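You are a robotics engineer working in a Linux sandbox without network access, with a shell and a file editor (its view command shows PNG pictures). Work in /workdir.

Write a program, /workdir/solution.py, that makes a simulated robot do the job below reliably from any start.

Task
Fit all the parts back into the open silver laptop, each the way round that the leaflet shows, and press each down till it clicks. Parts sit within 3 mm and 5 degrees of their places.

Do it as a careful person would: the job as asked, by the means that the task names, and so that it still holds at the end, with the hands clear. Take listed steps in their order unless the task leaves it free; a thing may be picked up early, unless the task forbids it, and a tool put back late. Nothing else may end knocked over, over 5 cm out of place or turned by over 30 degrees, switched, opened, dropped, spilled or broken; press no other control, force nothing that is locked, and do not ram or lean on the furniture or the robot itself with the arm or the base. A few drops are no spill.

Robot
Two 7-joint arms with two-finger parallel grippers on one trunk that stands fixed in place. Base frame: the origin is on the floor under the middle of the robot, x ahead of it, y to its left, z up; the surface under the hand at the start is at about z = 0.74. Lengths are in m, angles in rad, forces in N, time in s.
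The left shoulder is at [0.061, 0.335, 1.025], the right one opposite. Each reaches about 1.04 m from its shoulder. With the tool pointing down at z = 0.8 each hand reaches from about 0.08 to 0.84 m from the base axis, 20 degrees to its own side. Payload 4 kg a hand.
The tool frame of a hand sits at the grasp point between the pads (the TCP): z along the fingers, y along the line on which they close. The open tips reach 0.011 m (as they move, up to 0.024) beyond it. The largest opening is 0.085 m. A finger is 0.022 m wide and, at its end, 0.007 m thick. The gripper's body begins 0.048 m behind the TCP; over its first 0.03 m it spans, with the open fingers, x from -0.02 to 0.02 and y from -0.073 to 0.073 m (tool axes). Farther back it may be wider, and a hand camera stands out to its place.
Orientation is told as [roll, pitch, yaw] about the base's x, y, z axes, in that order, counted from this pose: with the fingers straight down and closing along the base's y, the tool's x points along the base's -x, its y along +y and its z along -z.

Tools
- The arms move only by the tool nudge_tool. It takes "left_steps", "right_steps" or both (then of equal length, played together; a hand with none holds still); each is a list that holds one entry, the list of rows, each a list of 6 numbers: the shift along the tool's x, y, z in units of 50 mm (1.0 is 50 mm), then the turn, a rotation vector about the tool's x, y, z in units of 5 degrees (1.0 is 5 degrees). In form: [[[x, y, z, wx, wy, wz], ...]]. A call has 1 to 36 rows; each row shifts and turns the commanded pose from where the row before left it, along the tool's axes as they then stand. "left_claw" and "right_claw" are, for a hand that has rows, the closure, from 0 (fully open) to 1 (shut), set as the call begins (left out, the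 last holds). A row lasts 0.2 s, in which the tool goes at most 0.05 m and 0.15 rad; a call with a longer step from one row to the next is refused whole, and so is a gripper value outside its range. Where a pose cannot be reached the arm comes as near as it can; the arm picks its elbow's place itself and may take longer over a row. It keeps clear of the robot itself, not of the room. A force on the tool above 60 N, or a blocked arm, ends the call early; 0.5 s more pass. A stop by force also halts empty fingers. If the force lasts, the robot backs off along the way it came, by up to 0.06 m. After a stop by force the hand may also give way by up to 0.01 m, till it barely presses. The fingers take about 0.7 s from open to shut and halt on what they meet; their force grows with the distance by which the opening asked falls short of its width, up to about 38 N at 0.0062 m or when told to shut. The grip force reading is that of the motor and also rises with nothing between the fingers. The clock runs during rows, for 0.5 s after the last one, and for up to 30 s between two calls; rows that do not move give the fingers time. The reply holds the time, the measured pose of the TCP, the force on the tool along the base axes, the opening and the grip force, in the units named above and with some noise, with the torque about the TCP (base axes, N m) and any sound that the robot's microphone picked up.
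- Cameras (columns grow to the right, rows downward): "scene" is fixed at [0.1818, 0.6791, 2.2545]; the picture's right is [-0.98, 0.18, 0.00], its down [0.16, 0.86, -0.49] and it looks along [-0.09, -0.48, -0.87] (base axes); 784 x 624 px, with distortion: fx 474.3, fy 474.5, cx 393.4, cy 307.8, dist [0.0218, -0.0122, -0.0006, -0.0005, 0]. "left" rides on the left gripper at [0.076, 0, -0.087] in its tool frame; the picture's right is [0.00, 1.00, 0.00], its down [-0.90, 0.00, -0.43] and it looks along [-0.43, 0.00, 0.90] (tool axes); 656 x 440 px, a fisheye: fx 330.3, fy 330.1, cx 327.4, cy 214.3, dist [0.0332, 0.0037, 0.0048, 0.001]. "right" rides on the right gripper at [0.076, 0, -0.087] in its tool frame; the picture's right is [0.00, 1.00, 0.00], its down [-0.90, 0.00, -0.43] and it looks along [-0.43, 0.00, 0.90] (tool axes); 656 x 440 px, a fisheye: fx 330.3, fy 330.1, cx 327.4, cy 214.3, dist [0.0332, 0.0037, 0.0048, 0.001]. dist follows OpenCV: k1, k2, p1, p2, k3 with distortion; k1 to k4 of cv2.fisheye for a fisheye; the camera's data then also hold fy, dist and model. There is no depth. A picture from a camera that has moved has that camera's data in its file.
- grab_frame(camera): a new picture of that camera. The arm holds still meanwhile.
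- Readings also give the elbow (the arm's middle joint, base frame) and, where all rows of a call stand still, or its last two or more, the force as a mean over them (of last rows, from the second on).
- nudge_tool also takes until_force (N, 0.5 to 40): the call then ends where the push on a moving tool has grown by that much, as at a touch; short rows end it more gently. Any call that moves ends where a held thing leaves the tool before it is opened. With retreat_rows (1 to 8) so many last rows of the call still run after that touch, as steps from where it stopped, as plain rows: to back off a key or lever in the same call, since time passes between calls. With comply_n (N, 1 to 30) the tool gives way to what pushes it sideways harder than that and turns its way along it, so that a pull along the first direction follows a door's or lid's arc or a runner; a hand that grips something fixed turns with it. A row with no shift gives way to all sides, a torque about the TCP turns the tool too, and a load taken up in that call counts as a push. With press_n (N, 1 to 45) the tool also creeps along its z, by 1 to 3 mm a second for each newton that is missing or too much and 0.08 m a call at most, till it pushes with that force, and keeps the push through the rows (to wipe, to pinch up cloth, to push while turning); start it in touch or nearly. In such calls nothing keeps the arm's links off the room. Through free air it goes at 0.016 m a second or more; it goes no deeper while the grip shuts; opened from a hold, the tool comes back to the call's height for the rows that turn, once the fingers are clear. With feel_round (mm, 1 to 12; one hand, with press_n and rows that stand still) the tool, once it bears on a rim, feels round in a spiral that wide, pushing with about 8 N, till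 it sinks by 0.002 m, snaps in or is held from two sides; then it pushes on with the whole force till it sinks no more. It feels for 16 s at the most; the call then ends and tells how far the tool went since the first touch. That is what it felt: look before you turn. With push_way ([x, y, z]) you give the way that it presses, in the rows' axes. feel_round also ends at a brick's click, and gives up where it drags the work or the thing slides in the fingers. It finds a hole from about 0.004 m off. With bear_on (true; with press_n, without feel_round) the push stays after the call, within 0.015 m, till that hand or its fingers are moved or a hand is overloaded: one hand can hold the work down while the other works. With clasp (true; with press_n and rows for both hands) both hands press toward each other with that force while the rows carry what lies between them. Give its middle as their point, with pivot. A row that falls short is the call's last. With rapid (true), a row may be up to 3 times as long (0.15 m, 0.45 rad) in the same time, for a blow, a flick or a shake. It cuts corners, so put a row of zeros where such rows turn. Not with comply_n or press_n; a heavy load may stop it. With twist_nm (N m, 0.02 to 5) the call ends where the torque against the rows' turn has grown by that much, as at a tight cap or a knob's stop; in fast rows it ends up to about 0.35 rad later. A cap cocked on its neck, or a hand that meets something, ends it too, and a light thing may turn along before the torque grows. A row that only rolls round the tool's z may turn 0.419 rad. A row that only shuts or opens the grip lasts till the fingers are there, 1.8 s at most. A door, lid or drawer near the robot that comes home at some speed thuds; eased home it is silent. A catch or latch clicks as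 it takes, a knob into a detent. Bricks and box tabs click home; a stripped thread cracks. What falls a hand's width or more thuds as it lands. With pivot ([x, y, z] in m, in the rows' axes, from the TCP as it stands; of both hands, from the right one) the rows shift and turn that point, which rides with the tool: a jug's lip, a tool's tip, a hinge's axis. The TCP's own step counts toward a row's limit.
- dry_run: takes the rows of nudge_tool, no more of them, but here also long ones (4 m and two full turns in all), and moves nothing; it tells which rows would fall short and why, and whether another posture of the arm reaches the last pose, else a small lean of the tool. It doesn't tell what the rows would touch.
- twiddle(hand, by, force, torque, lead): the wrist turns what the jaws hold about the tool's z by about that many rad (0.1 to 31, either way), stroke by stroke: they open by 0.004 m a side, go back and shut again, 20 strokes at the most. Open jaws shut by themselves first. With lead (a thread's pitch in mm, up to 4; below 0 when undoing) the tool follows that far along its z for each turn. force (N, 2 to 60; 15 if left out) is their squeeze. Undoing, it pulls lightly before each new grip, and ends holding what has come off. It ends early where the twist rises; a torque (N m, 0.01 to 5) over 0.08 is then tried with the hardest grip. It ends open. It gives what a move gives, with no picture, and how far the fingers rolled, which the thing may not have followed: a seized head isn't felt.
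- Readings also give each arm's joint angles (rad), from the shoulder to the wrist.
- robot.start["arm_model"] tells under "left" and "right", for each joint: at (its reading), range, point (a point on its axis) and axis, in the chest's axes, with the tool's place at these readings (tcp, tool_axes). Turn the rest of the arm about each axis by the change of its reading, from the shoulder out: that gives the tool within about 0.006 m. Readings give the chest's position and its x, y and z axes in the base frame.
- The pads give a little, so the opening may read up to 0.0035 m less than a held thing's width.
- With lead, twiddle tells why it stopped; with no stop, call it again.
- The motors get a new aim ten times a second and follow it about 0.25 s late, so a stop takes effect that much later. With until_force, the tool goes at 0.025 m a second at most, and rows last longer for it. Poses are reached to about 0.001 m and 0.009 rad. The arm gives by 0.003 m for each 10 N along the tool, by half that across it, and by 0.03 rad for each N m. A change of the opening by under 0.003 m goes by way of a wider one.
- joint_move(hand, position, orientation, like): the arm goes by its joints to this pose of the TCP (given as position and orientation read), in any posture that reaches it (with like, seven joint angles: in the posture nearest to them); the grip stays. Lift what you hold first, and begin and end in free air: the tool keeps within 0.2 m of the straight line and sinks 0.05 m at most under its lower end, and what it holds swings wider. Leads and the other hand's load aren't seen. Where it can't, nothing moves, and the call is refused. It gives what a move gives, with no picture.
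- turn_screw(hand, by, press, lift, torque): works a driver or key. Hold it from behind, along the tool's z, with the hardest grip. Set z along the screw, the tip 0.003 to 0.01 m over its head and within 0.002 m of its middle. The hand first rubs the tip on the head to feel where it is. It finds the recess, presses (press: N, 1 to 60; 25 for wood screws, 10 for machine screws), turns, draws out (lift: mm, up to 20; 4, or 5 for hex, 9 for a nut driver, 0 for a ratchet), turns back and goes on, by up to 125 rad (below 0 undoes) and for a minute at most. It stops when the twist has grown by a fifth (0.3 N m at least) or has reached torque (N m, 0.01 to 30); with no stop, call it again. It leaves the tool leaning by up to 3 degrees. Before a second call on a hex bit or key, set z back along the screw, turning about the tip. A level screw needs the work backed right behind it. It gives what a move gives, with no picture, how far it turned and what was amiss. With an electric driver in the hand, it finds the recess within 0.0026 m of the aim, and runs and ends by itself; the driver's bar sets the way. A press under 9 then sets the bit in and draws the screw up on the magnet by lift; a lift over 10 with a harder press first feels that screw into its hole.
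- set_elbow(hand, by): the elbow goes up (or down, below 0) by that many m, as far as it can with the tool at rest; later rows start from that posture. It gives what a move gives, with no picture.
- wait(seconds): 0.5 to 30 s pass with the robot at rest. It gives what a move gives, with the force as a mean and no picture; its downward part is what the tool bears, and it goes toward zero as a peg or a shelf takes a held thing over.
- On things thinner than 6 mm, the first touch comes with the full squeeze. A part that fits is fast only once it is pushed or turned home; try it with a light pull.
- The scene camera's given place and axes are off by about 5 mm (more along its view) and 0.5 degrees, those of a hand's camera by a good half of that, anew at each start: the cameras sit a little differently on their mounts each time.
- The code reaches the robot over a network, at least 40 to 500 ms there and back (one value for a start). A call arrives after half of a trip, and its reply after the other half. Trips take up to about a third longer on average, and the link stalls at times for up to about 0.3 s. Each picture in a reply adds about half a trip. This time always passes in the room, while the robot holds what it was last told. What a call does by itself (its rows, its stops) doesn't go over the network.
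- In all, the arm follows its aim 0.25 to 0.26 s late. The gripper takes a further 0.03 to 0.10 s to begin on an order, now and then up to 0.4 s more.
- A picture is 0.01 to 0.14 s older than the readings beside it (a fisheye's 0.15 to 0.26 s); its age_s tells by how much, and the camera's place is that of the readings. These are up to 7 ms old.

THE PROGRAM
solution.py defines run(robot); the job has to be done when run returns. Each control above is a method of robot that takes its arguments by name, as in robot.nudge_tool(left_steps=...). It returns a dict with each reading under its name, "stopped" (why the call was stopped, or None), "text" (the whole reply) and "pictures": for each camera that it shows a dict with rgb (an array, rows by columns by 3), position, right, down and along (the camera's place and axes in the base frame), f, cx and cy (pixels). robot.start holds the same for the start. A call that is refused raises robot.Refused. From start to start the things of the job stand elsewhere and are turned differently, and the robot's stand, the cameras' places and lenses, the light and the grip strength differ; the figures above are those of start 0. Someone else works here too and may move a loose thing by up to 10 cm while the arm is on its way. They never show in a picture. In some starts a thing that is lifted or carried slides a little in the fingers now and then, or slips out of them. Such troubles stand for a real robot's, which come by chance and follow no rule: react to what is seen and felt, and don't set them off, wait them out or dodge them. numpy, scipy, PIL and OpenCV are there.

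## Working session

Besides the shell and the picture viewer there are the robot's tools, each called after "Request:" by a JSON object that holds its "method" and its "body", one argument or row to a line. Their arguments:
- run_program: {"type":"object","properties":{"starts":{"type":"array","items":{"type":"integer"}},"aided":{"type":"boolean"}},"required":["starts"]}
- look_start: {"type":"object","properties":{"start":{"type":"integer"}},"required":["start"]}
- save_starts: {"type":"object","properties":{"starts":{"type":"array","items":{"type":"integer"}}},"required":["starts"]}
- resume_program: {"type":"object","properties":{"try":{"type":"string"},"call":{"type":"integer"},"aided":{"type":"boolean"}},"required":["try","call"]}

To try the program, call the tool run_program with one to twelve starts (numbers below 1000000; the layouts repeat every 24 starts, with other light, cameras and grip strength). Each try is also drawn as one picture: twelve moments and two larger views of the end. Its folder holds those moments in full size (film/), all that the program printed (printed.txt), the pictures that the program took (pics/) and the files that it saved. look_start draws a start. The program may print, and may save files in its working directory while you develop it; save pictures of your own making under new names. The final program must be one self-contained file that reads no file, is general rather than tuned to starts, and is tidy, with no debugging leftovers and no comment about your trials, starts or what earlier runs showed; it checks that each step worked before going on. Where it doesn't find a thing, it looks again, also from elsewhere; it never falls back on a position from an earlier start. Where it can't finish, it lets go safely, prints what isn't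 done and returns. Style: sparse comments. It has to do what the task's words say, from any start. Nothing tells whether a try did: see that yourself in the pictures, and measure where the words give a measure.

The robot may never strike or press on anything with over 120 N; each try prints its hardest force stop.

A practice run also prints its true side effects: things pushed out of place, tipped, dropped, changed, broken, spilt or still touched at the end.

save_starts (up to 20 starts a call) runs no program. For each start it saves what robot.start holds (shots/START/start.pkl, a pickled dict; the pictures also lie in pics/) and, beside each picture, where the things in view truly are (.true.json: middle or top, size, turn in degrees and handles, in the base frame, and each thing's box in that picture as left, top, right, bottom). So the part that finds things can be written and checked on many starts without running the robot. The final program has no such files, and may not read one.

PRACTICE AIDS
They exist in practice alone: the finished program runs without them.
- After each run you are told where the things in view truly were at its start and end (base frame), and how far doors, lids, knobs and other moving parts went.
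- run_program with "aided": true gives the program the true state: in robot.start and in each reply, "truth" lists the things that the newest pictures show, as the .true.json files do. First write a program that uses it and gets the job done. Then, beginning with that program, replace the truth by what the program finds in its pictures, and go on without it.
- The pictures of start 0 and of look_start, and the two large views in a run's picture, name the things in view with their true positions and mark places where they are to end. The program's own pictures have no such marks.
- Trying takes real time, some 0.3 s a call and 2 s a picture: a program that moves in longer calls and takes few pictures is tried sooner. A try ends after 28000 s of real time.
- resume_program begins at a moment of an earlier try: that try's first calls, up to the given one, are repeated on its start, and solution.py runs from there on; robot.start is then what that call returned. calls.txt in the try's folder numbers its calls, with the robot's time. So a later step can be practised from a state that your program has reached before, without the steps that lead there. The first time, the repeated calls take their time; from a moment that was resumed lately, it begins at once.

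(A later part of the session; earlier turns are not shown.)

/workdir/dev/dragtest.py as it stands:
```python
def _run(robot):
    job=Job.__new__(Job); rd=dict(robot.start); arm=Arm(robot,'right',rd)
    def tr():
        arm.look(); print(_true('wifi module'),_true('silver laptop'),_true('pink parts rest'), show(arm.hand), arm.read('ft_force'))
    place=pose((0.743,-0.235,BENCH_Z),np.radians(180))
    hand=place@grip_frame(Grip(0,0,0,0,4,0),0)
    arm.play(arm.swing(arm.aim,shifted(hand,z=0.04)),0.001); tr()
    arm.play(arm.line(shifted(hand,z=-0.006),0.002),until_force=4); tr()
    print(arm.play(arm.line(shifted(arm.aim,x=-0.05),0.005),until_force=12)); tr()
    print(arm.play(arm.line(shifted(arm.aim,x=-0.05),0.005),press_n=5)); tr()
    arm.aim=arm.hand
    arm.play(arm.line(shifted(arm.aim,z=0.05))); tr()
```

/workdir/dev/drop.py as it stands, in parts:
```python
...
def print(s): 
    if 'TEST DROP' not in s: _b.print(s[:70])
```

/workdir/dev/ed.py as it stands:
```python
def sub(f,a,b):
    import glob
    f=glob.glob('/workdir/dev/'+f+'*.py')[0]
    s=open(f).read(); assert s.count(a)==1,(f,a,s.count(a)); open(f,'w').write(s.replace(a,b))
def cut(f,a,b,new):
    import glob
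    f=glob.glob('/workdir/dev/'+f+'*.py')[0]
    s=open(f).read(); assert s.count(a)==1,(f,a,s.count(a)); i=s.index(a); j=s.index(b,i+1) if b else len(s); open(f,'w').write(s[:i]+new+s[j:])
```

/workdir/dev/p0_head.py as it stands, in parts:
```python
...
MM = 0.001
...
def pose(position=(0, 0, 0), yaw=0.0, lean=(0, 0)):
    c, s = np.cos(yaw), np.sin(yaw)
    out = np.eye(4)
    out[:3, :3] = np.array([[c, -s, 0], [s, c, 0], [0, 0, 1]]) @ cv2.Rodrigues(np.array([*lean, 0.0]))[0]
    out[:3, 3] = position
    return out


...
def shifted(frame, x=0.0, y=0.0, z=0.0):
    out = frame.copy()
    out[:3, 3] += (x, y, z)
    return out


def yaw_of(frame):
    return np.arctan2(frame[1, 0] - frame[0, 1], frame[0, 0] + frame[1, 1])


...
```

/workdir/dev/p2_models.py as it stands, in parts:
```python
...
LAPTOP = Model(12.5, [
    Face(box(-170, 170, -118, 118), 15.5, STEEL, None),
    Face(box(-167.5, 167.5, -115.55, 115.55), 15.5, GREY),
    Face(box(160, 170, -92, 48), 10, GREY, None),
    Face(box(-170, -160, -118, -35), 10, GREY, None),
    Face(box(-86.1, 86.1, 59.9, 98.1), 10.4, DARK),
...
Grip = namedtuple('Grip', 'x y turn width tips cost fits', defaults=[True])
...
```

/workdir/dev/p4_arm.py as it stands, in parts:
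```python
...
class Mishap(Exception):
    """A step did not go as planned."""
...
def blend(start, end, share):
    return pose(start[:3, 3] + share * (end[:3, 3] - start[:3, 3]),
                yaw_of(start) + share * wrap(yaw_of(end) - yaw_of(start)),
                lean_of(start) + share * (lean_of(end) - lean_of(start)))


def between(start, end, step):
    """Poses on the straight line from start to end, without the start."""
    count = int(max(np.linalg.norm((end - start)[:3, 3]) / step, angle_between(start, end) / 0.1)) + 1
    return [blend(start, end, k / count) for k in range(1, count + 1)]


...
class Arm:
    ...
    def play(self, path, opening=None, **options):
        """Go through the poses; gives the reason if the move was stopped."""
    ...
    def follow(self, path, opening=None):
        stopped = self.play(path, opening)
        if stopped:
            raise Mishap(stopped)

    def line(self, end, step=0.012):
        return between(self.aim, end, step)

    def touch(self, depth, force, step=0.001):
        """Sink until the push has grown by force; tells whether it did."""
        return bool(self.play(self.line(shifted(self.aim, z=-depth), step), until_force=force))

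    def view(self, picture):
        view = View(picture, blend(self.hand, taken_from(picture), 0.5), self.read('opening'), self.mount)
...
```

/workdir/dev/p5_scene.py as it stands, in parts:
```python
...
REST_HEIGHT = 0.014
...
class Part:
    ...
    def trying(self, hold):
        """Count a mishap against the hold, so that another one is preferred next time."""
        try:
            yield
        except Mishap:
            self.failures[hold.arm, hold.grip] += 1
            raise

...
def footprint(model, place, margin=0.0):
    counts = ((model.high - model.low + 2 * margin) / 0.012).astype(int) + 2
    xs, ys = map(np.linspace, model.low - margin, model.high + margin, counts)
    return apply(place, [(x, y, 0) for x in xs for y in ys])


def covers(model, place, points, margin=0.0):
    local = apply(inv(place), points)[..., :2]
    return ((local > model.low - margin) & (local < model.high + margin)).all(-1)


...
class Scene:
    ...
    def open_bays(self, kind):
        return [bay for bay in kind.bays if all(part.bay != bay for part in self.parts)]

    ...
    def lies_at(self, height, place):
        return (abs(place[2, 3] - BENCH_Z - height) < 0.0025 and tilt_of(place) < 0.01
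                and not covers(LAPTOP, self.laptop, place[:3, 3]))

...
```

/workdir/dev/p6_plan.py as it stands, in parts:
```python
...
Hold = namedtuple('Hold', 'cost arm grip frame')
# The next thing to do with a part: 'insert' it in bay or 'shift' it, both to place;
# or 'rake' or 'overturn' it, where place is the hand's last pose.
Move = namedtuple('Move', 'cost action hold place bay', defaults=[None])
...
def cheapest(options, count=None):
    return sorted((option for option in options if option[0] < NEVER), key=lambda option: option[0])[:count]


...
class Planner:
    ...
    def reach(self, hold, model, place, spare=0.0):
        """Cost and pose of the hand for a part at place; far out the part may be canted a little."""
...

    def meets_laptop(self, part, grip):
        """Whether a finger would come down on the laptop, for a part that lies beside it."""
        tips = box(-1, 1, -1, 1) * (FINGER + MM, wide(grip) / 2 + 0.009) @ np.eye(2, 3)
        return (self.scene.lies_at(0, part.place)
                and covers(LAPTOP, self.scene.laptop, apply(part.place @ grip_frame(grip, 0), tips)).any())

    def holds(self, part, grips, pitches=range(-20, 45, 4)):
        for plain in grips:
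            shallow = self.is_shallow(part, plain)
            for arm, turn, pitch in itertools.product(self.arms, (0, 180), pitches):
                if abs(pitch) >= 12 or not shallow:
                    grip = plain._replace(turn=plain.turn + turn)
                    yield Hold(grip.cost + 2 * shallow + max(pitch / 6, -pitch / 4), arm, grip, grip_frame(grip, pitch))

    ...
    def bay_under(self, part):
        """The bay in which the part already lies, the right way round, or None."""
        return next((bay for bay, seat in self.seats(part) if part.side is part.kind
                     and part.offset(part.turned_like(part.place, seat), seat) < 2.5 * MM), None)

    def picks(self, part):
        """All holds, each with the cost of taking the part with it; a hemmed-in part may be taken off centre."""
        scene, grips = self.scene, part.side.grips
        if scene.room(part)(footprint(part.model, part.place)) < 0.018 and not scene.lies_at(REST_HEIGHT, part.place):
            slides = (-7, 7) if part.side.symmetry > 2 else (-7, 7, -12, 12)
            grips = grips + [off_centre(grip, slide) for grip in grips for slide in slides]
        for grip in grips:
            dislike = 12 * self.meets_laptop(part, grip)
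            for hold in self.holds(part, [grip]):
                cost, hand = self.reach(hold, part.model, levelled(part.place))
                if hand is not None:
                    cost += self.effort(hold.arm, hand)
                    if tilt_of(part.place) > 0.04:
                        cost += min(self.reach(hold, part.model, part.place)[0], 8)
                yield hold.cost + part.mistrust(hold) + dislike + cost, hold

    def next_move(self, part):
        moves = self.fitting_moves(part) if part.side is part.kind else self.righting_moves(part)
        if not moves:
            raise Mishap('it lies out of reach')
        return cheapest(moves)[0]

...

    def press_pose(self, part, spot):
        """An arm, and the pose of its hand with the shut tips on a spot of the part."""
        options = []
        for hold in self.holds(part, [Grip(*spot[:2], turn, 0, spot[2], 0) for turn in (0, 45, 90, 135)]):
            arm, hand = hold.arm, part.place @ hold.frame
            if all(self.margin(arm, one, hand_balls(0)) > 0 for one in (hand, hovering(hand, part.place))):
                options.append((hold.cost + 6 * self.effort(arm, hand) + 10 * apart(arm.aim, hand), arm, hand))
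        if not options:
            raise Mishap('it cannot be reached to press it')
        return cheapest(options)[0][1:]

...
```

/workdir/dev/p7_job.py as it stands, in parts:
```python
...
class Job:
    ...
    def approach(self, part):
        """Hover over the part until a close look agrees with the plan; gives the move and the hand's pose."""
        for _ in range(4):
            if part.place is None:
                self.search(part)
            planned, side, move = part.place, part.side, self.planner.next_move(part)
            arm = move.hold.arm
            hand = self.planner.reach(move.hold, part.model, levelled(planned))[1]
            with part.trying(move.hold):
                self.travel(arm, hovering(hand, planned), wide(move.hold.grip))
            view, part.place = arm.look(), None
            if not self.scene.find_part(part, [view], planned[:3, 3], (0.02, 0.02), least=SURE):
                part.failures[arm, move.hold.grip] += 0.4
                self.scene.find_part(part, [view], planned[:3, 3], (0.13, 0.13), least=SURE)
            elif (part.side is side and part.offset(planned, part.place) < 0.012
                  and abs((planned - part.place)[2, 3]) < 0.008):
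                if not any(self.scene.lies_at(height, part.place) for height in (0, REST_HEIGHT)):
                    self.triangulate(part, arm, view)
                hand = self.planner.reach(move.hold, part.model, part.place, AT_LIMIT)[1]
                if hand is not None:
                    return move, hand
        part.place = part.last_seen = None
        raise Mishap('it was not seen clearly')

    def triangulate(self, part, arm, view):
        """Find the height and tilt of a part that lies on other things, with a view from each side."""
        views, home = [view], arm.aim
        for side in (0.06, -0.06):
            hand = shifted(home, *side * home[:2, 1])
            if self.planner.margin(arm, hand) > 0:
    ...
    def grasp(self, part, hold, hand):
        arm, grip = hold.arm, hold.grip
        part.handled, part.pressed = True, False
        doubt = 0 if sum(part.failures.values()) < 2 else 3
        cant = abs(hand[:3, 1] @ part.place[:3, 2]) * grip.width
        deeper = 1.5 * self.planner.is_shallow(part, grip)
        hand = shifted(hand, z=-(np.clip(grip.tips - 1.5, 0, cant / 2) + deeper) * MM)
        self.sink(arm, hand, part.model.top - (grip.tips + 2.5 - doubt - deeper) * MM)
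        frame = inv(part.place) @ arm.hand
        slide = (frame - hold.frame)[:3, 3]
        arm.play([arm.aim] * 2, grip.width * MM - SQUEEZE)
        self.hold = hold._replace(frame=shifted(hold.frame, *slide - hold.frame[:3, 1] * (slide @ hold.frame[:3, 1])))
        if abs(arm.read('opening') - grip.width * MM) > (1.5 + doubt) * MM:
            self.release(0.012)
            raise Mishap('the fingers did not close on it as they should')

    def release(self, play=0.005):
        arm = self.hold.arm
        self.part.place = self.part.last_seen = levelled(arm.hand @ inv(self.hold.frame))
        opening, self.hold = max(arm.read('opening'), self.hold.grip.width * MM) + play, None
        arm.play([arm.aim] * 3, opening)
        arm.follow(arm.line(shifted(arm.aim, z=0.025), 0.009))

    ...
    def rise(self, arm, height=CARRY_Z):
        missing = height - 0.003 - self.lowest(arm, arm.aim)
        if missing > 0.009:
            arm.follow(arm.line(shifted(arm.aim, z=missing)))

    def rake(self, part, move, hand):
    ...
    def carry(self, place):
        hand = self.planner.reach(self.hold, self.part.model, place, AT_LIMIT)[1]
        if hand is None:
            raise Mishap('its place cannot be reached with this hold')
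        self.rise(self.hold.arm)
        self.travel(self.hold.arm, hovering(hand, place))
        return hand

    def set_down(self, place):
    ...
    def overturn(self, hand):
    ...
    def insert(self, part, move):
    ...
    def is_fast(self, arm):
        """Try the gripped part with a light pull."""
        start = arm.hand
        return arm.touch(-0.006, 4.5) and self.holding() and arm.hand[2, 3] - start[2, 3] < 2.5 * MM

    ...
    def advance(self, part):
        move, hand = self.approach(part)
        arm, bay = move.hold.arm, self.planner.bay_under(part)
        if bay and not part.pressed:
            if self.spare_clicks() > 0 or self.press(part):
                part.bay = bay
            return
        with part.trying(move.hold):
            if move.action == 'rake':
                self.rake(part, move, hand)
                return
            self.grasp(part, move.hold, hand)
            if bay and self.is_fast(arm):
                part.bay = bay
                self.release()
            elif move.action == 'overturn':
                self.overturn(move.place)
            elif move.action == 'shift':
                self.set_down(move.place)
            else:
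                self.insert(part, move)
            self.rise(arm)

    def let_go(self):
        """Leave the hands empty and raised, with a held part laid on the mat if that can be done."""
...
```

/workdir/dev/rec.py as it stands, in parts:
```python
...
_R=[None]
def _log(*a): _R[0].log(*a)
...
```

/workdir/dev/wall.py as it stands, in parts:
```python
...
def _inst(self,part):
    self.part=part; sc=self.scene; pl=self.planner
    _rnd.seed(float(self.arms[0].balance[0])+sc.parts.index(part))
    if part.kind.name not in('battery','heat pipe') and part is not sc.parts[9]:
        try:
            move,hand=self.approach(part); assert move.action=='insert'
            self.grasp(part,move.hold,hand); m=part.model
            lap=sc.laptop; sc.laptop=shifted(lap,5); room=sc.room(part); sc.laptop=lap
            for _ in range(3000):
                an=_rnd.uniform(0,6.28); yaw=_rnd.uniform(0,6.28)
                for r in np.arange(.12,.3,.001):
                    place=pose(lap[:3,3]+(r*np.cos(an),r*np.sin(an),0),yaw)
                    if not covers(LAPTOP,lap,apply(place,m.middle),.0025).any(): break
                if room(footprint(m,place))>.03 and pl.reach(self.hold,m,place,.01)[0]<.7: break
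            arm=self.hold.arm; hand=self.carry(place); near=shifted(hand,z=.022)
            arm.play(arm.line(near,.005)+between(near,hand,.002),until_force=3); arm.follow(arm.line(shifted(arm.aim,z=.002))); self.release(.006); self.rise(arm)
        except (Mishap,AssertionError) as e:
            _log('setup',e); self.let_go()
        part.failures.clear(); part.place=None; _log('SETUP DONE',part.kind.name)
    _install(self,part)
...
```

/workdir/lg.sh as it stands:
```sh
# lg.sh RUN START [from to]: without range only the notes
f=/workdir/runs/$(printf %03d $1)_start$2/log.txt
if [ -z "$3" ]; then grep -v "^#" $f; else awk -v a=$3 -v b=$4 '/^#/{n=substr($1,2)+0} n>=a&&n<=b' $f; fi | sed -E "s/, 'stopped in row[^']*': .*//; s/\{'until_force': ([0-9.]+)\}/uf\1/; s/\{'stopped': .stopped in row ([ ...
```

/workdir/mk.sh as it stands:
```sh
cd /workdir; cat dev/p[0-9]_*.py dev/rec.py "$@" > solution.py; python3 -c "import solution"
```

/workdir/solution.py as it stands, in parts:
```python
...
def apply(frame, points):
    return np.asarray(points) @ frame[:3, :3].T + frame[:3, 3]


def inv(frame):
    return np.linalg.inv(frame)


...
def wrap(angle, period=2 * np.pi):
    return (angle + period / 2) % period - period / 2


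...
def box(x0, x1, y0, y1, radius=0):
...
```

Request:
{"method": "resume_program", "body": {
  "try": "029_start1200",
  "call": 276,
  "aided": true
}}

```text
start 1200: the program ran to its end; ended at 685 s after 10 calls; force stops 0; side effects: none; picture: runs/030_start1200/film.png
truly, at the start (base frame, m): silver laptop middle [0.71, -0.048, 0.75], turned -90.0 degrees; blower fan middle [0.895, 0.237, 0.745], turned 98.0 degrees; copper heat pipe middle [0.712, 0.215, 0.744], turned 16.0 degrees; laptop ram board middle [0.679, -0.3, 0.756], turned -92.0 degrees; wifi module middle [0.765, -0.284, 0.756], turned -92.0 degrees; yellow clock cell middle [0.764, -0.332, 0.757], turned -92.0 degrees; slim disk middle [0.523, -0.308, 0.744], turned -62.0 degrees; blue port board middle [0.678, -0.38, 0.758], turned -92.0 degrees; charging board middle [0.762, -0.382, 0.76], turned -92.0 degrees; flat battery middle [0.731, 0.337, 0.745], turned -1.0 degrees; laptop speaker middle [0.521, 0.056, 0.745], turned 164.0 degrees; laptop speaker middle [0.447, -0.001, 0.745], turned -51.0 degrees; pink parts rest middle [0.716, -0.333, 0.747], turned -92.0 degrees
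truly, at the end (base frame, m): silver laptop middle [0.709, -0.048, 0.75], turned -90.0 degrees; blower fan middle [0.632, 0.064, 0.756], turned -90.0 degrees; copper heat pipe middle [0.657, 0.041, 0.759], turned -90.0 degrees; laptop ram board middle [0.735, -0.01, 0.759], turned -90.0 degrees; wifi module middle [0.735, -0.235, 0.742], turned -72.0 degrees; yellow clock cell middle [0.645, -0.14, 0.756], turned 129.0 degrees; slim disk middle [0.523, -0.308, 0.744], turned -62.0 degrees; blue port board middle [0.677, -0.38, 0.758], turned -91.0 degrees; charging board middle [0.761, -0.382, 0.76], turned -91.0 degrees; flat battery middle [0.731, 0.337, 0.745], turned -1.0 degrees; laptop speaker middle [0.521, 0.056, 0.745], turned 164.0 degrees; laptop speaker middle [0.447, -0.001, 0.745], turned -51.0 degrees; pink parts rest middle [0.715, -0.333, 0.747], turned -91.0 degrees; leaflet middle [0.972, -0.036, 0.873], turned -91.0 degrees; cooler fan middle [0.623, 0.588, 0.753], turned -90.0 degrees; finned heat sink middle [0.643, 0.49, 0.763], turned -90.0 degrees
T(743 -235 740 -72 t0) T(709 -48 740 -90 t0) T(715 -333 740 -91 t0) (743.3 -235.5 806.7 0.4 0 179.9) [-0.3, -0.3, -0.2]
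T(743 -235 740 -72 t0) T(709 -48 740 -90 t0) T(715 -333 740 -91 t0) (743 -234.8 768 0.3 0.1 179.7) [-0.2, -0.6, 0.8]
None
T(735 -235 740 -72 t0) T(709 -48 740 -90 t0) T(715 -333 740 -91 t0) (694.2 -235.8 768.3 0.3 0.2 179.7) [-0.4, 0.8, -0.6]
None
T(735 -235 740 -72 t0) T(709 -48 740 -90 t0) T(715 -333 740 -91 t0) (646.8 -235.4 763.9 0.3 0.5 179.7) [3.4, 0.9, 5.4]
T(735 -235 740 -72 t0) T(709 -48 740 -90 t0) T(715 -333 740 -91 t0) (646.1 -235.7 810.5 0.3 -0.1 179.7) [-0.4, -0.2, -0.7]
```

```bash
cd /workdir && sed -i 's/0.005),until_force=12)); tr()/0.005),press_n=4)); tr(); arm.aim=arm.hand/; s/press_n=5)/press_n=4,comply_n=8)/' dev/dragtest.py && sh mk.sh dev/dragtest.py
```

```text
(no output)
```

Request:
{"method": "resume_program", "body": {
  "try": "029_start1200",
  "call": 276,
  "aided": true
}}

```text
start 1200: the program ran to its end; ended at 685 s after 10 calls; force stops 0; side effects: none; picture: runs/031_start1200/film.png
truly, at the start (base frame, m): silver laptop middle [0.71, -0.048, 0.75], turned -90.0 degrees; blower fan middle [0.895, 0.237, 0.745], turned 98.0 degrees; copper heat pipe middle [0.712, 0.215, 0.744], turned 16.0 degrees; laptop ram board middle [0.679, -0.3, 0.756], turned -92.0 degrees; wifi module middle [0.765, -0.284, 0.756], turned -92.0 degrees; yellow clock cell middle [0.764, -0.332, 0.757], turned -92.0 degrees; slim disk middle [0.523, -0.308, 0.744], turned -62.0 degrees; blue port board middle [0.678, -0.38, 0.758], turned -92.0 degrees; charging board middle [0.762, -0.382, 0.76], turned -92.0 degrees; flat battery middle [0.731, 0.337, 0.745], turned -1.0 degrees; laptop speaker middle [0.521, 0.056, 0.745], turned 164.0 degrees; laptop speaker middle [0.447, -0.001, 0.745], turned -51.0 degrees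; pink parts rest middle [0.716, -0.333, 0.747], turned -92.0 degrees
truly, at the end (base frame, m): silver laptop middle [0.709, -0.048, 0.75], turned -90.0 degrees; blower fan middle [0.632, 0.064, 0.756], turned -90.0 degrees; copper heat pipe middle [0.657, 0.041, 0.759], turned -90.0 degrees; laptop ram board middle [0.735, -0.01, 0.759], turned -90.0 degrees; wifi module middle [0.679, -0.234, 0.742], turned -75.0 degrees; yellow clock cell middle [0.645, -0.14, 0.756], turned 129.0 degrees; slim disk middle [0.523, -0.308, 0.744], turned -62.0 degrees; blue port board middle [0.677, -0.38, 0.758], turned -91.0 degrees; charging board middle [0.761, -0.382, 0.76], turned -91.0 degrees; flat battery middle [0.731, 0.337, 0.745], turned -1.0 degrees; laptop speaker middle [0.521, 0.056, 0.745], turned 164.0 degrees; laptop speaker middle [0.447, -0.001, 0.745], turned -51.0 degrees; pink parts rest middle [0.715, -0.333, 0.747], turned -91.0 degrees; leaflet middle [0.972, -0.036, 0.873], turned -91.0 degrees; cooler fan middle [0.623, 0.588, 0.753], turned -90.0 degrees; finned heat sink middle [0.643, 0.49, 0.763], turned -90.0 degrees
T(743 -235 740 -72 t0) T(709 -48 740 -90 t0) T(715 -333 740 -91 t0) (743.6 -235.6 807.2 0.2 -0.1 179.8) [0.0, -0.9, 0.4]
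T(744 -235 740 -72 t0) T(709 -48 740 -90 t0) T(715 -333 740 -91 t0) (743 -234.9 768 0.2 -0.1 179.6) [-0.7, 0.9, 0.9]
None
T(707 -234 740 -73 t0) T(709 -48 740 -90 t0) T(715 -333 740 -91 t0) (694.2 -234.2 768 0.2 0.2 179.6) [0.2, 0.4, 4.6]
None
T(679 -234 740 -75 t0) T(709 -48 740 -90 t0) T(715 -333 740 -91 t0) (644 -234.5 764.8 0.2 -0.1 179.6) [-0.5, -0.8, -0.4]
T(679 -234 740 -75 t0) T(709 -48 740 -90 t0) T(715 -333 740 -91 t0) (644.8 -232.8 815.1 0.2 0 179.6) [-0.1, -0.6, -1.0]
```

```bash
cd /workdir && cat dev/wall.py; cat > /tmp/e3.py <<'EOF'
import sys,glob; sys.path.insert(0,'/workdir/dev')
from ed import *
sub('p6','''# The next thing to do with a part: 'insert' it in bay or 'shift' it, both to place;''','''# The next thing to do with a part: 'insert' it in bay, 'shift' or 'drag' it, all to place;''')
sub('p6','''    def meets_laptop(self, part, grip):''','''    def is_hemmed_in(self, part):
        return self.scene.room(part)(footprint(part.model, part.place)) < 0.018

    def meets_laptop(self, part, grip):''')
sub('p6','''        scene, grips = self.scene, part.side.grips
        if scene.room(part)(footprint(part.model, part.place)) < 0.018 and not scene.lies_at(REST_HEIGHT, part.place):
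''','''        grips = part.side.grips
        if self.is_hemmed_in(part) and not self.scene.lies_at(REST_HEIGHT, part.place):
''')
sub('p6','''        if not moves:
            raise Mishap('it lies out of reach')
''','''        if (not moves or part.failures.total() >= 2) and self.scene.lies_at(0, part.place) and self.is_hemmed_in(part):
            moves = self.drags(part) or moves
        if not moves:
            raise Mishap('it lies out of reach')
''')
sub('p6','''    def press_pose(self, part, spot):''','''    def drags(self, part):
        """The best way, if any, to draw a part into the open with the shut finger tips pressed on its top."""
        room, model, ways, moves = self.scene.room(part), part.model, [], []
        core = footprint(model, part.place, -0.008)
        for angle in yaw_of(self.scene.laptop) + np.radians(range(0, 360, 10)):
            for length in np.arange(0.02, 0.15, 0.01):
                way = length * pose(yaw=angle)[:3, 0]
                if room(core + way) < 0.002:
                    break
                ways.append((0.2 * length - min(room(core + way), 0.04), angle, shifted(part.place, *way)))
        for cost, angle, end in cheapest(ways, 8):
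            grip = Grip(*part.kind.spots[0][:2], np.degrees(angle - yaw_of(part.place)), 0, model.top / MM, 0)
            for hold in self.holds(part, [grip]):
                reaches = sum(self.reach(hold, model, place)[0] for place in (part.place, end))
                moves.append(Move(300 * cost + hold.cost + reaches, 'drag', hold, end))
        return cheapest(moves, 1)

    def press_pose(self, part, spot):''')
sub('p7','''        doubt = 0 if sum(part.failures.values()) < 2 else 3''','''        doubt = 0 if part.failures.total() < 2 else 3''')
sub('p7','''        self.rise(arm)
        if stopped:
            raise Mishap('it would not slide')
''','''        if stopped:
            raise Mishap('it would not slide')

    def drag(self, part, move, hand):
        arm = move.hold.arm
        arm.play(arm.line(shifted(hand, z=-0.005), 0.003), 0.001, until_force=4)
        arm.play(arm.line(shifted(arm.aim, *(move.place - part.place)[:2, 3]), 0.005), press_n=4, comply_n=8)
        arm.aim = arm.hand
        part.place, part.last_seen = None, blend(part.place, move.place, 0.7)
        part.failures.clear()
''')
sub('p7','''        with part.trying(move.hold):
            if move.action == 'rake':
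                self.rake(part, move, hand)
                return
            self.grasp(part, move.hold, hand)
            if bay and self.is_fast(arm):
                part.bay = bay
                self.release()
            elif move.action == 'overturn':
                self.overturn(move.place)
            elif move.action == 'shift':
                self.set_down(move.place)
            else:
                self.insert(part, move)
            self.rise(arm)
''','''        with part.trying(move.hold):
            if move.action == 'rake':
                self.rake(part, move, hand)
            elif move.action == 'drag':
                self.drag(part, move, hand)
            else:
                self.grasp(part, move.hold, hand)
                self.deliver(part, move, bay)
            self.rise(move.hold.arm)

    def deliver(self, part, move, bay):
        if bay and self.is_fast(move.hold.arm):
            part.bay = bay
            self.release()
        elif move.action == 'overturn':
            self.overturn(move.place)
        elif move.action == 'shift':
            self.set_down(move.place)
        else:
            self.insert(part, move)
''')
sub('p7','''        arm, bay = move.hold.arm, self.planner.bay_under(part)
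''','''        bay = self.planner.bay_under(part)
''')
EOF
python3 /tmp/e3.py; sh mk.sh; python3 - <<'EOF'
import json,glob,numpy as np
import os
for f in sorted(glob.glob('/workdir/shots/*/'))[:3]: print(f,os.listdir(f))
EOF
```

```text
# test: lay each small part against the laptop's wall before it is fitted
import random as _rnd
_install=Job.install
def _inst(self,part):
    self.part=part; sc=self.scene; pl=self.planner
    _rnd.seed(float(self.arms[0].balance[0])+sc.parts.index(part))
    if part.kind.name not in('battery','heat pipe') and part is not sc.parts[9]:
        try:
            move,hand=self.approach(part); assert move.action=='insert'
            self.grasp(part,move.hold,hand); m=part.model
            lap=sc.laptop; sc.laptop=shifted(lap,5); room=sc.room(part); sc.laptop=lap
            for _ in range(3000):
                an=_rnd.uniform(0,6.28); yaw=_rnd.uniform(0,6.28)
                for r in np.arange(.12,.3,.001):
                    place=pose(lap[:3,3]+(r*np.cos(an),r*np.sin(an),0),yaw)
                    if not covers(LAPTOP,lap,apply(place,m.middle),.0025).any(): break
                if room(footprint(m,place))>.03 and pl.reach(self.hold,m,place,.01)[0]<.7: break
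            arm=self.hold.arm; hand=self.carry(place); near=shifted(hand,z=.022)
            arm.play(arm.line(near,.005)+between(near,hand,.002),until_force=3); arm.follow(arm.line(shifted(arm.aim,z=.002))); self.release(.006); self.rise(arm)
        except (Mishap,AssertionError) as e:
            _log('setup',e); self.let_go()
        part.failures.clear(); part.place=None; _log('SETUP DONE',part.kind.name)
    _install(self,part)
Job.install=_inst
/workdir/shots/0/ ['start.pkl', 'pics']
/workdir/shots/1/ ['start.pkl', 'pics']
/workdir/shots/10/ ['start.pkl', 'pics']
```

```bash
cd /workdir && python3 - <<'EOF'
import json,glob,numpy as np
from solution import *
for s in range(24):
    T={}
    for f in glob.glob(f'shots/{s}/pics/*.true.json'):
        d=json.load(open(f))
        for t in (d if isinstance(d,list) else d.get('things',[])): T[t['name']]=t
    if s==0: print(T['pink parts rest'])
    if 'pink parts rest' not in T: continue
    r,l=T['pink parts rest'],T['silver laptop']
    R=pose(r['centre'],np.radians(r['yaw'])); L=pose(l['centre'],np.radians(l['yaw']))
    b=box(-.075,.075,-.08,.08); P=np.vstack([np.linspace(a,c,30) for a,c in zip(b,np.roll(b,1,0))])@np.eye(2,3)
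    q=np.abs(apply(inv(L)@R,P)[:,:2])-(.17,.118)
    print(s,round(np.linalg.norm(np.maximum(q,0),axis=1).min()*1e3),round(wrap(r['yaw']-l['yaw'],90)),end=' | ')
EOF
```

```text
{'name': 'pink parts rest', 'centre': [0.715, -0.333, 0.747], 'size': [0.16, 0.164, 0.014], 'yaw': -92.0, 'tilt': 0, 'foot_top_z': [0.74, 0.754], 'box': [43, 255, 139, 337]}
0 37 -2 | 1 92 -24 | 2 36 -18 | 3 41 8 | 4 42 -29 | 5 35 6 | 6 53 4 | 7 163 10 | 8 28 24 | 9 35 -17 | 10 57 -11 | 11 58 -11 | 12 122 -18 | 13 44 -30 | 14 35 30 | 15 78 7 | 16 82 -20 | 17 83 -41 | 18 35 38 | 19 61 -10 | 20 89 11 | 21 50 -21 | 22 82 26 | 23 92 -26 | 
```

```bash
cd /workdir && cat > dev/gap.py <<'EOF'
# test: lay parts in the gap between laptop and rest, the battery and disk along the laptop's wall
import random as _rnd
_install=Job.install
def _inst(self,part):
    self.part=part; sc=self.scene; pl=self.planner; name=part.kind.name
    _rnd.seed(float(self.arms[0].balance[0])+sc.parts.index(part))
    if name in('fan','heat pipe') or part is sc.parts[9]: part.bay=sc.open_bays(part.kind)[0]; return
    try:
        move,hand=self.approach(part); assert move.action=='insert'
        for t in _R[0].truth:
            if t['name']=='pink parts rest': self.R=pose(t['centre'],np.radians(t['yaw']))
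        self.grasp(part,move.hold,hand); m=part.model; lap=sc.laptop; opts=[]
        sc.laptop=shifted(lap,5); room=sc.room(part); sc.laptop=lap
        for _ in range(500):
            an=_rnd.uniform(0,6.28); yaw=_rnd.uniform(0,6.28)
            if name in('battery','disk'): yaw=yaw_of(lap)+np.pi/2*_rnd.randrange(4); an=yaw+np.pi/2*_rnd.choice((1,-1))+_rnd.uniform(-.3,.3)
            for r in np.arange(.12,.3,.001):
                place=pose(lap[:3,3]+(r*np.cos(an),r*np.sin(an),0),yaw)
                if not covers(LAPTOP,lap,apply(place,m.middle),.003).any(): break
            d=np.linalg.norm(np.maximum(np.abs(apply(inv(self.R)@place,m.middle)[:,:2])-(.08,.082),0),axis=1).min()
            if name in('battery','disk'): d=1-room(footprint(m,place)) if room(footprint(m,place))>.015 else 0
            if d>.002 and pl.reach(self.hold,m,place,.01)[0]<.7: opts.append((d,place))
        assert opts
        place=cheapest(opts)[0][1]
        arm=self.hold.arm; hand=self.carry(place); near=shifted(hand,z=.022)
        arm.play(arm.line(near,.005)+between(near,hand,.002),until_force=3); arm.follow(arm.line(shifted(arm.aim,z=.002))); self.release(.006); self.rise(arm)
    except (Mishap,AssertionError) as e:
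        _log('setup',e); self.let_go()
    part.failures.clear(); part.place=None; _log('SETUP DONE',name)
    try: _install(self,part)
    except Mishap as e: print(str(e)); part.bay=sc.open_bays(part.kind)[0]
Job.install=_inst; Job.inspect=Job.secure=lambda s:None
EOF
sh mk.sh dev/gap.py
```

```text
(no output)
```

Request:
{"method": "run_program", "body": {
  "starts": [1200,1205,1203,2409],
  "aided": true
}}

```text
start 1200: the program ran to its end; ended at 2056 s after 668 calls; force stops 0; side effects: none; picture: runs/032_start1200/film.png
truly, at the start (base frame, m): silver laptop middle [0.71, -0.048, 0.75], turned -90.0 degrees; blower fan middle [0.895, 0.237, 0.745], turned 98.0 degrees; copper heat pipe middle [0.712, 0.215, 0.744], turned 16.0 degrees; laptop ram board middle [0.679, -0.3, 0.756], turned -92.0 degrees; wifi module middle [0.765, -0.284, 0.756], turned -92.0 degrees; yellow clock cell middle [0.764, -0.332, 0.757], turned -92.0 degrees; slim disk middle [0.523, -0.308, 0.744], turned -62.0 degrees; blue port board middle [0.678, -0.38, 0.758], turned -92.0 degrees; charging board middle [0.762, -0.382, 0.76], turned -92.0 degrees; flat battery middle [0.731, 0.337, 0.745], turned -1.0 degrees; laptop speaker middle [0.521, 0.056, 0.745], turned 164.0 degrees; laptop speaker middle [0.447, -0.001, 0.745], turned -51.0 degrees; pink parts rest middle [0.716, -0.333, 0.747], turned -92.0 degrees
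truly, at the end (base frame, m): silver laptop middle [0.71, -0.048, 0.75], turned -90.0 degrees; blower fan middle [0.895, 0.237, 0.745], turned 98.0 degrees; copper heat pipe middle [0.712, 0.215, 0.744], turned 16.0 degrees; laptop ram board middle [0.833, -0.239, 0.742], turned -155.0 degrees; wifi module middle [0.648, -0.094, 0.757], turned -90.0 degrees; yellow clock cell middle [0.646, -0.14, 0.756], turned -61.0 degrees; slim disk middle [0.718, -0.128, 0.756], turned -90.0 degrees; blue port board middle [0.654, -0.195, 0.758], turned -90.0 degrees; charging board middle [0.73, -0.197, 0.76], turned -90.0 degrees; flat battery middle [0.789, -0.048, 0.756], turned -90.0 degrees; laptop speaker middle [0.796, -0.18, 0.756], turned 90.0 degrees; laptop speaker middle [0.447, -0.001, 0.745], turned -51.0 degrees; finned heat sink middle [0.643, 0.49, 0.763], turned -90.0 degrees
ram board: the fingers met something on the way down
ram board: the fingers met something on the way down
ram board: it was not seen clearly
ram board: it was not seen clearly
ram board: it was not seen clearly
ram board: it was not seen clearly
ram board: it was not seen clearly
ram board: it was not seen clearly
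ram board: it was not seen clearly
ram board: it was not seen clearly
ram board: it was not seen clearly
ram board: it was not seen clearly
ram board: it was not seen clearly
ram board: it was not seen clearly
ram board: it was not seen clearly
ram board: it was not seen clearly
ram board: it was not seen clearly
ram board: it was not seen clearly
the ram board could not be fitted
wifi module: the fingers met something on the way down
battery: something lies where it was to be set down
All parts have clicked home.

start 1205: the program ran to its end; ended at 2929 s after 896 calls; force stops 0; side effects: none; picture: runs/032_start1205/film.png
truly, at the start (base frame, m): silver laptop middle [0.63, 0.04, 0.75], turned -86.0 degrees; blower fan middle [0.347, 0.236, 0.745], turned -71.0 degrees; copper heat pipe middle [0.648, 0.327, 0.744], turned -103.0 degrees; laptop ram board middle [0.531, -0.228, 0.756], turned -80.0 degrees; wifi module middle [0.612, -0.195, 0.756], turned -80.0 degrees; yellow clock cell middle [0.621, -0.242, 0.757], turned -80.0 degrees; slim disk middle [0.739, -0.314, 0.744], turned 34.0 degrees; blue port board middle [0.546, -0.306, 0.758], turned -80.0 degrees; charging board middle [0.629, -0.292, 0.76], turned -80.0 degrees; flat battery middle [0.866, 0.291, 0.745], turned 170.0 degrees; laptop speaker middle [0.367, 0.045, 0.745], turned -24.0 degrees; laptop speaker middle [0.433, 0.312, 0.745], turned 69.0 degrees; pink parts rest middle [0.574, -0.253, 0.747], turned -80.0 degrees
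truly, at the end (base frame, m): silver laptop middle [0.631, 0.041, 0.75], turned -86.0 degrees; blower fan middle [0.347, 0.236, 0.745], turned -71.0 degrees; copper heat pipe middle [0.648, 0.327, 0.744], turned -103.0 degrees; laptop ram board middle [0.654, 0.08, 0.759], turned -86.0 degrees; wifi module middle [0.572, -0.01, 0.757], turned -86.0 degrees; yellow clock cell middle [0.574, -0.056, 0.756], turned -118.0 degrees; slim disk middle [0.645, -0.038, 0.756], turned -86.0 degrees; blue port board middle [0.586, -0.11, 0.758], turned -86.0 degrees; charging board middle [0.662, -0.106, 0.76], turned -86.0 degrees; flat battery middle [0.71, 0.046, 0.756], turned -86.0 degrees; laptop speaker middle [0.702, -0.084, 0.761], turned 126.0 degrees; laptop speaker middle [0.433, 0.312, 0.745], turned 69.0 degrees; cooler fan middle [0.523, 0.688, 0.753], turned -90.0 degrees; finned heat sink middle [0.543, 0.59, 0.763], turned -90.0 degrees; power module middle [0.543, 0.512, 0.766], turned -90.0 degrees; processor middle [0.603, 0.7, 0.756], turned -90.0 degrees
ram board: the fingers did not close on it as they should
ram board: the fingers met something on the way down
ram board: the fingers met something on the way down
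ram board: the fingers did not close on it as they should
ram board: the fingers met something on the way down
speaker: stopped in row 22 (right hand): the held thing left the tool; the commanded pose is now the measured one
speaker: it was not seen clearly
speaker: it was not seen clearly
speaker: it was not seen clearly
speaker: it was not seen clearly
speaker: it was not seen clearly
speaker: it was not seen clearly
speaker: it was not seen clearly
speaker: it was not seen clearly
speaker: it was not seen clearly
speaker: it was not seen clearly
speaker: it was not seen clearly
speaker: it was not seen clearly
speaker: it was not seen clearly
speaker: it was not seen clearly
speaker: it was not seen clearly
speaker: it was not seen clearly
speaker: it was not seen clearly
the speaker could not be fitted
battery: something lies where it was to be set down
battery: something lies where it was to be set down
All parts have clicked home.

start 1203: the program ran to its end; ended at 568 s after 248 calls; force stops 0; side effects: none; picture: runs/032_start1203/film.png
truly, at the start (base frame, m): silver laptop middle [0.64, 0.031, 0.75], turned -91.0 degrees; blower fan middle [0.395, 0.318, 0.745], turned -42.0 degrees; copper heat pipe middle [0.625, 0.356, 0.744], turned -92.0 degrees; laptop ram board middle [0.536, -0.237, 0.756], turned -83.0 degrees; wifi module middle [0.62, -0.209, 0.756], turned -83.0 degrees; yellow clock cell middle [0.625, -0.257, 0.757], turned -83.0 degrees; slim disk middle [0.731, -0.301, 0.744], turned -82.0 degrees; blue port board middle [0.548, -0.316, 0.758], turned -83.0 degrees; charging board middle [0.631, -0.306, 0.76], turned -83.0 degrees; flat battery middle [0.823, 0.413, 0.745], turned 19.0 degrees; laptop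 speaker middle [0.455, 0.148, 0.745], turned -105.0 degrees; laptop speaker middle [0.39, 0.154, 0.745], turned -159.0 degrees; pink parts rest middle [0.578, -0.264, 0.747], turned -83.0 degrees; power module middle [0.543, 0.512, 0.766], turned -90.0 degrees; red ram stick middle [0.685, 0.508, 0.763], turned -90.0 degrees; leaflet middle [0.878, 0.037, 0.873], turned -89.0 degrees
truly, at the end (base frame, m): silver laptop middle [0.64, 0.031, 0.75], turned -91.0 degrees; blower fan middle [0.395, 0.318, 0.745], turned -42.0 degrees; copper heat pipe middle [0.625, 0.356, 0.744], turned -92.0 degrees; laptop ram board middle [0.667, 0.069, 0.759], turned -92.0 degrees; wifi module middle [0.577, -0.013, 0.757], turned -91.0 degrees; yellow clock cell middle [0.574, -0.059, 0.756], turned 160.0 degrees; slim disk middle [0.646, -0.049, 0.756], turned -92.0 degrees; blue port board middle [0.58, -0.114, 0.758], turned -91.0 degrees; charging board middle [0.656, -0.118, 0.76], turned -91.0 degrees; flat battery middle [0.719, 0.029, 0.756], turned -91.0 degrees; laptop speaker middle [0.723, -0.103, 0.756], turned 88.0 degrees; laptop speaker middle [0.39, 0.154, 0.745], turned -159.0 degrees; cooler fan middle [0.523, 0.688, 0.753], turned -90.0 degrees; finned heat sink middle [0.543, 0.59, 0.763], turned -90.0 degrees; power module middle [0.543, 0.512, 0.766], turned -90.0 degrees; processor middle [0.603, 0.7, 0.756], turned -90.0 degrees
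All parts have clicked home.

start 2409: the program ran to its end; ended at 2495 s after 695 calls; force stops 0; side effects: none; picture: runs/032_start2409/film.png
truly, at the start (base frame, m): silver laptop middle [0.527, -0.04, 0.75], turned -167.0 degrees; blower fan middle [0.476, 0.322, 0.745], turned -164.0 degrees; copper heat pipe middle [0.637, 0.233, 0.744], turned -100.0 degrees; laptop ram board middle [0.42, -0.274, 0.756], turned -94.0 degrees; wifi module middle [0.507, -0.262, 0.756], turned -94.0 degrees; yellow clock cell middle [0.503, -0.31, 0.757], turned -94.0 degrees; slim disk middle [0.6, -0.273, 0.744], turned -64.0 degrees; blue port board middle [0.416, -0.354, 0.758], turned -94.0 degrees; charging board middle [0.5, -0.36, 0.76], turned -94.0 degrees; flat battery middle [0.808, 0.284, 0.745], turned -147.0 degrees; laptop speaker middle [0.5, 0.198, 0.745], turned -108.0 degrees; laptop speaker middle [0.403, 0.213, 0.745], turned 165.0 degrees; pink parts rest middle [0.455, -0.308, 0.747], turned -94.0 degrees; power module middle [0.543, 0.412, 0.766], turned -90.0 degrees; red ram stick middle [0.685, 0.408, 0.763], turned -90.0 degrees; finned heat sink middle [0.543, 0.49, 0.763], turned -90.0 degrees
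truly, at the end (base frame, m): silver laptop middle [0.53, -0.044, 0.75], turned -168.0 degrees; blower fan middle [0.476, 0.322, 0.745], turned -164.0 degrees; copper heat pipe middle [0.637, 0.233, 0.744], turned -100.0 degrees; laptop ram board middle [0.572, -0.062, 0.759], turned -168.0 degrees; wifi module middle [0.582, -0.249, 0.742], turned -117.0 degrees; yellow clock cell middle [0.427, -0.001, 0.756], turned -139.0 degrees; slim disk middle [0.453, -0.069, 0.756], turned -168.0 degrees; blue port board middle [0.374, -0.02, 0.758], turned -168.0 degrees; charging board middle [0.388, -0.095, 0.76], turned -168.0 degrees; flat battery middle [0.546, -0.121, 0.756], turned -168.0 degrees; laptop speaker middle [0.5, 0.198, 0.745], turned -108.0 degrees; laptop speaker middle [0.419, -0.156, 0.756], turned -168.0 degrees; cooler fan middle [0.523, 0.588, 0.753], turned -90.0 degrees; finned heat sink middle [0.543, 0.49, 0.763], turned -90.0 degrees; processor middle [0.603, 0.6, 0.756], turned -90.0 degrees; power module middle [0.543, 0.412, 0.766], turned -90.0 degrees
wifi module: the fingers met something on the way down
wifi module: it was not seen clearly
wifi module: it was not seen clearly
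wifi module: it was not seen clearly
wifi module: it was not seen clearly
wifi module: it was not seen clearly
wifi module: it was not seen clearly
wifi module: it was not seen clearly
wifi module: it was not seen clearly
wifi module: it was not seen clearly
wifi module: it was not seen clearly
wifi module: it was not seen clearly
wifi module: it was not seen clearly
wifi module: it was not seen clearly
wifi module: it was not seen clearly
wifi module: it was not seen clearly
wifi module: it was not seen clearly
wifi module: it was not seen clearly
the wifi module could not be fitted
battery: the fingers did not close on it as they should
battery: the fingers did not close on it as they should
battery: the fingers did not close on it as they should
All parts have clicked home.
```

```bash
cd /workdir && for p in "1200 ram" "1205 speaker" "2409 wifi"; do set -- $p; echo "--- $p"; W=130 sh lg.sh 32 $1 | awk "/SETUP DONE $2/{p=1} p" | awk '/approach it was not/{c++} c<1' | grep -v "wrong_side 0.[0-4]" | tail -28; done
```

```text
--- 1200 ram
  == speaker insert right cost 2.6 w=44 frame (0 1.2 27.3 0 8 90) to (795.9 -179.7 750.6 90.2)
  see speaker r=0.02 0.89 (707.6 -236.7 741.1 0.5 -0.3 169.4) T(708 -236 740 -11 t0)
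  triangulate 0.96 (707.8 -236.1 740 -10.8)
  grasp w=0.0442 (0 0.8 27.1 0 8 90)
  check_hold 1.00 1.00 (0.2 1.1 27.2 0 8 89.9) -> (796.5 -179.3 793.8 0.1 0.3 90.1) T(796 -179 793 90 t0)
  fit_laptop 0.95 (709.5 -48.5 740 -89.8)
  lower clicks 6 (0.1 0 0.7 0.1 0.1 -0.1)
  install speaker done at call 619 t=1927.5
  == battery shift left cost 12.2 w=46 frame (0 0 25.1 180) to (740 280 740 -151.5)
  see battery r=0.02 0.89 (731 337.4 740 -1.6) T(731 337 740 -1 t0)
  setup 
  SETUP DONE battery
  see battery r=0.28 0.92 (731.2 337.6 740 -1.6) T(731 337 740 -1 t0)
  == battery shift left cost 12.1 w=46 frame (0 0 25.1 180) to (740 280 740 -151.6)
  see battery r=0.02 0.89 (731.2 337.3 740 -1.6) T(731 337 740 -1 t0)
  grasp w=0.0461 (0.3 0 24.7 180)
  !! set_down something lies where it was to be set down
  == battery shift left cost 15.3 w=46 frame (0 0 25.1 180) to (560 280 740 -151.2)
  see battery r=0.02 0.88 (559.9 279 740 28.6) T(560 279 740 29 t0)
  grasp w=0.0458 (1.1 0 25.3 180)
  == battery insert right cost 12.2 w=46 frame (4.6 0 27.8 0 28 0) to (788.5 -48.2 750.6 -89.8)
  see battery r=0.02 0.99 (561.4 278.5 740 -150.7) T(561 279 740 -151 t0)
  grasp w=0.0457 (4.6 0 27.8 0 28 0)
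  check_hold 0.82 0.82 (3.9 -0.2 27.8 0 28 -0.1) -> (790.9 -48.4 794.7 3.1 -0.1 -90) T(790 -48 793 -90 t3)
  fit_laptop 0.80 (710.2 -48.2 740 -89.8)
  lower clicks 6 (-0.1 -0.1 0.3 0.1)
  press True
  install battery done at call 667 t=2049.6
--- 1205 speaker
  see speaker r=0.02 0.25 (881.5 291.7 753.2 1.2 -21.6 128) T(702 -84 750 126 t90)
  recognise_wrong_side 0.70 (846.1 278.2 740 170.4)
  == speaker drag left cost 5.3 w=0 frame (-3.3 -2.2 48 0 16 33.7) to (782.2 249.6 740 170.4)
  see speaker r=0.02 0.24 (853 296.8 754.4 -0.4 -0.8 132.6) T(702 -84 750 126 t90)
  see speaker r=0.13 0.24 (853 296.8 754.4 -0.4 -0.8 132.6) T(702 -84 750 126 t90)
  !! advance it was not seen clearly
  !! install the speaker could not be fitted
  == battery shift left cost 4.6 w=46 frame (3.2 0 27.6 0 20 0) to (770 310 740 170)
  see battery r=0.02 0.93 (866.3 290.8 740 170) T(866 291 740 170 t0)
  setup 
  SETUP DONE battery
  see battery r=0.28 0.95 (866.1 291.2 740 170) T(866 291 740 170 t0)
  == battery shift left cost 4.4 w=46 frame (3.2 0 27.6 0 20 0) to (770 310 740 170)
  see battery r=0.02 0.94 (866.3 291 740 169.9) T(866 291 740 170 t0)
  grasp w=0.046 (2.8 0 27.7 0 20 0)
  !! set_down something lies where it was to be set down
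  == battery shift left cost 7.5 w=46 frame (1.8 0 26.9 0 12 0) to (740 430 740 -160)
  see battery r=0.02 0.93 (831.6 430 740 -159.8) T(832 430 740 -160 t0)
  grasp w=0.046 (2.2 0 26.6 0 12 0)
  !! set_down something lies where it was to be set down
  == battery insert left cost 5.4 w=46 frame (0 0 25.1 180) to (710.7 46.4 750.6 -85.9)
  see battery r=0.02 0.95 (590.5 340.4 740 110.2) T(590 340 740 110 t0)
  grasp w=0.0458 (-0.1 0 25.4 180)
  check_hold 0.88 0.88 (0.2 0.4 25.5 179.9) -> (710.6 45.5 791.9 -0.1 0 -85.5) T(711 45 792 -86 t0)
  fit_laptop 0.95 (631.1 40.9 740 -85.9)
  lower clicks 1 (0.4 0 1.9 -0.2 0 0.3)
  press True
  install battery done at call 895 t=2923.1
--- 2409 wifi
  fit_laptop 0.95 (526.8 -40.2 740 -167)
  lower clicks 2 (0.2 -0.2 0.8 0.2 0.1 -0.3)
  install speaker done at call 634 t=2349.6
  == battery insert left cost 1.9 w=46 frame (1.2 0 26.4 0 8 0) to (544.5 -117.2 750.6 -167)
  see battery r=0.02 0.92 (808.3 283.7 740 -147.2) T(808 284 740 -147 t0)
  grasp w=0.0461 (0.7 0 26.5 0 8 0)
  SETUP DONE battery
  see battery r=0.28 0.92 (586.5 -174.2 740 -168.3) T(586 -174 740 -168 t0)
  == battery insert right cost 12.5 w=46 frame (0 0 25.1 0) to (544.5 -117.2 750.6 -167)
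  see battery r=0.02 0.82 (585.9 -174.2 740 -168.1) T(586 -174 740 -168 t0)
  !! grasp the fingers did not close on it as they should
  == battery insert right cost 15.2 w=46 frame (0 0 25.1 0) to (544.5 -117.2 750.6 -167)
  see battery r=0.02 0.70 (585.9 -174.4 740 -168.1) T(586 -174 740 -168 t0)
  !! grasp the fingers did not close on it as they should
  == battery shift right cost 3.5 w=46 frame (-7 0 25.1 0) to (650 -230 740 162.1)
  see battery r=0.02 0.80 (586.3 -175.1 740 -168.1) T(586 -175 740 -168 t0)
  !! grasp the fingers did not close on it as they should
  see battery r=0.28 0.93 (586.8 -176.2 740 -168.1) T(587 -176 740 -168 t0)
  == battery drag right cost -8.4 w=0 frame (0 0 35 -29) to (644.2 -193.8 740 -168.1)
  see battery r=0.02 0.63 (586.5 -177.2 749.5 0.4 -6.9 -167.2) T(587 -176 740 -168 t0)
  see battery r=0.28 0.90 (638.7 -192.4 740 -168.4) T(638 -192 740 -169 t0)
  == battery insert right cost 0.6 w=46 frame (0 0 25.1 0) to (544.5 -117.2 750.6 -167)
  see battery r=0.02 0.89 (638.5 -192.5 740 -168.5) T(638 -192 740 -169 t0)
  grasp w=0.046 (-0.4 0 25.5 0)
  check_hold 0.91 0.91 (-0.2 -0.1 25.4 0.1) -> (545.4 -117.5 795.4 0.3 -0.1 -167.1) T(545 -117 795 -167 t0)
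  fit_laptop 0.96 (529.8 -44.3 740 -168.1)
  lower clicks 5 (-0.1 -0.1 0.4 0.2 -0.1 0.1)
  install battery done at call 694 t=2490.3
```

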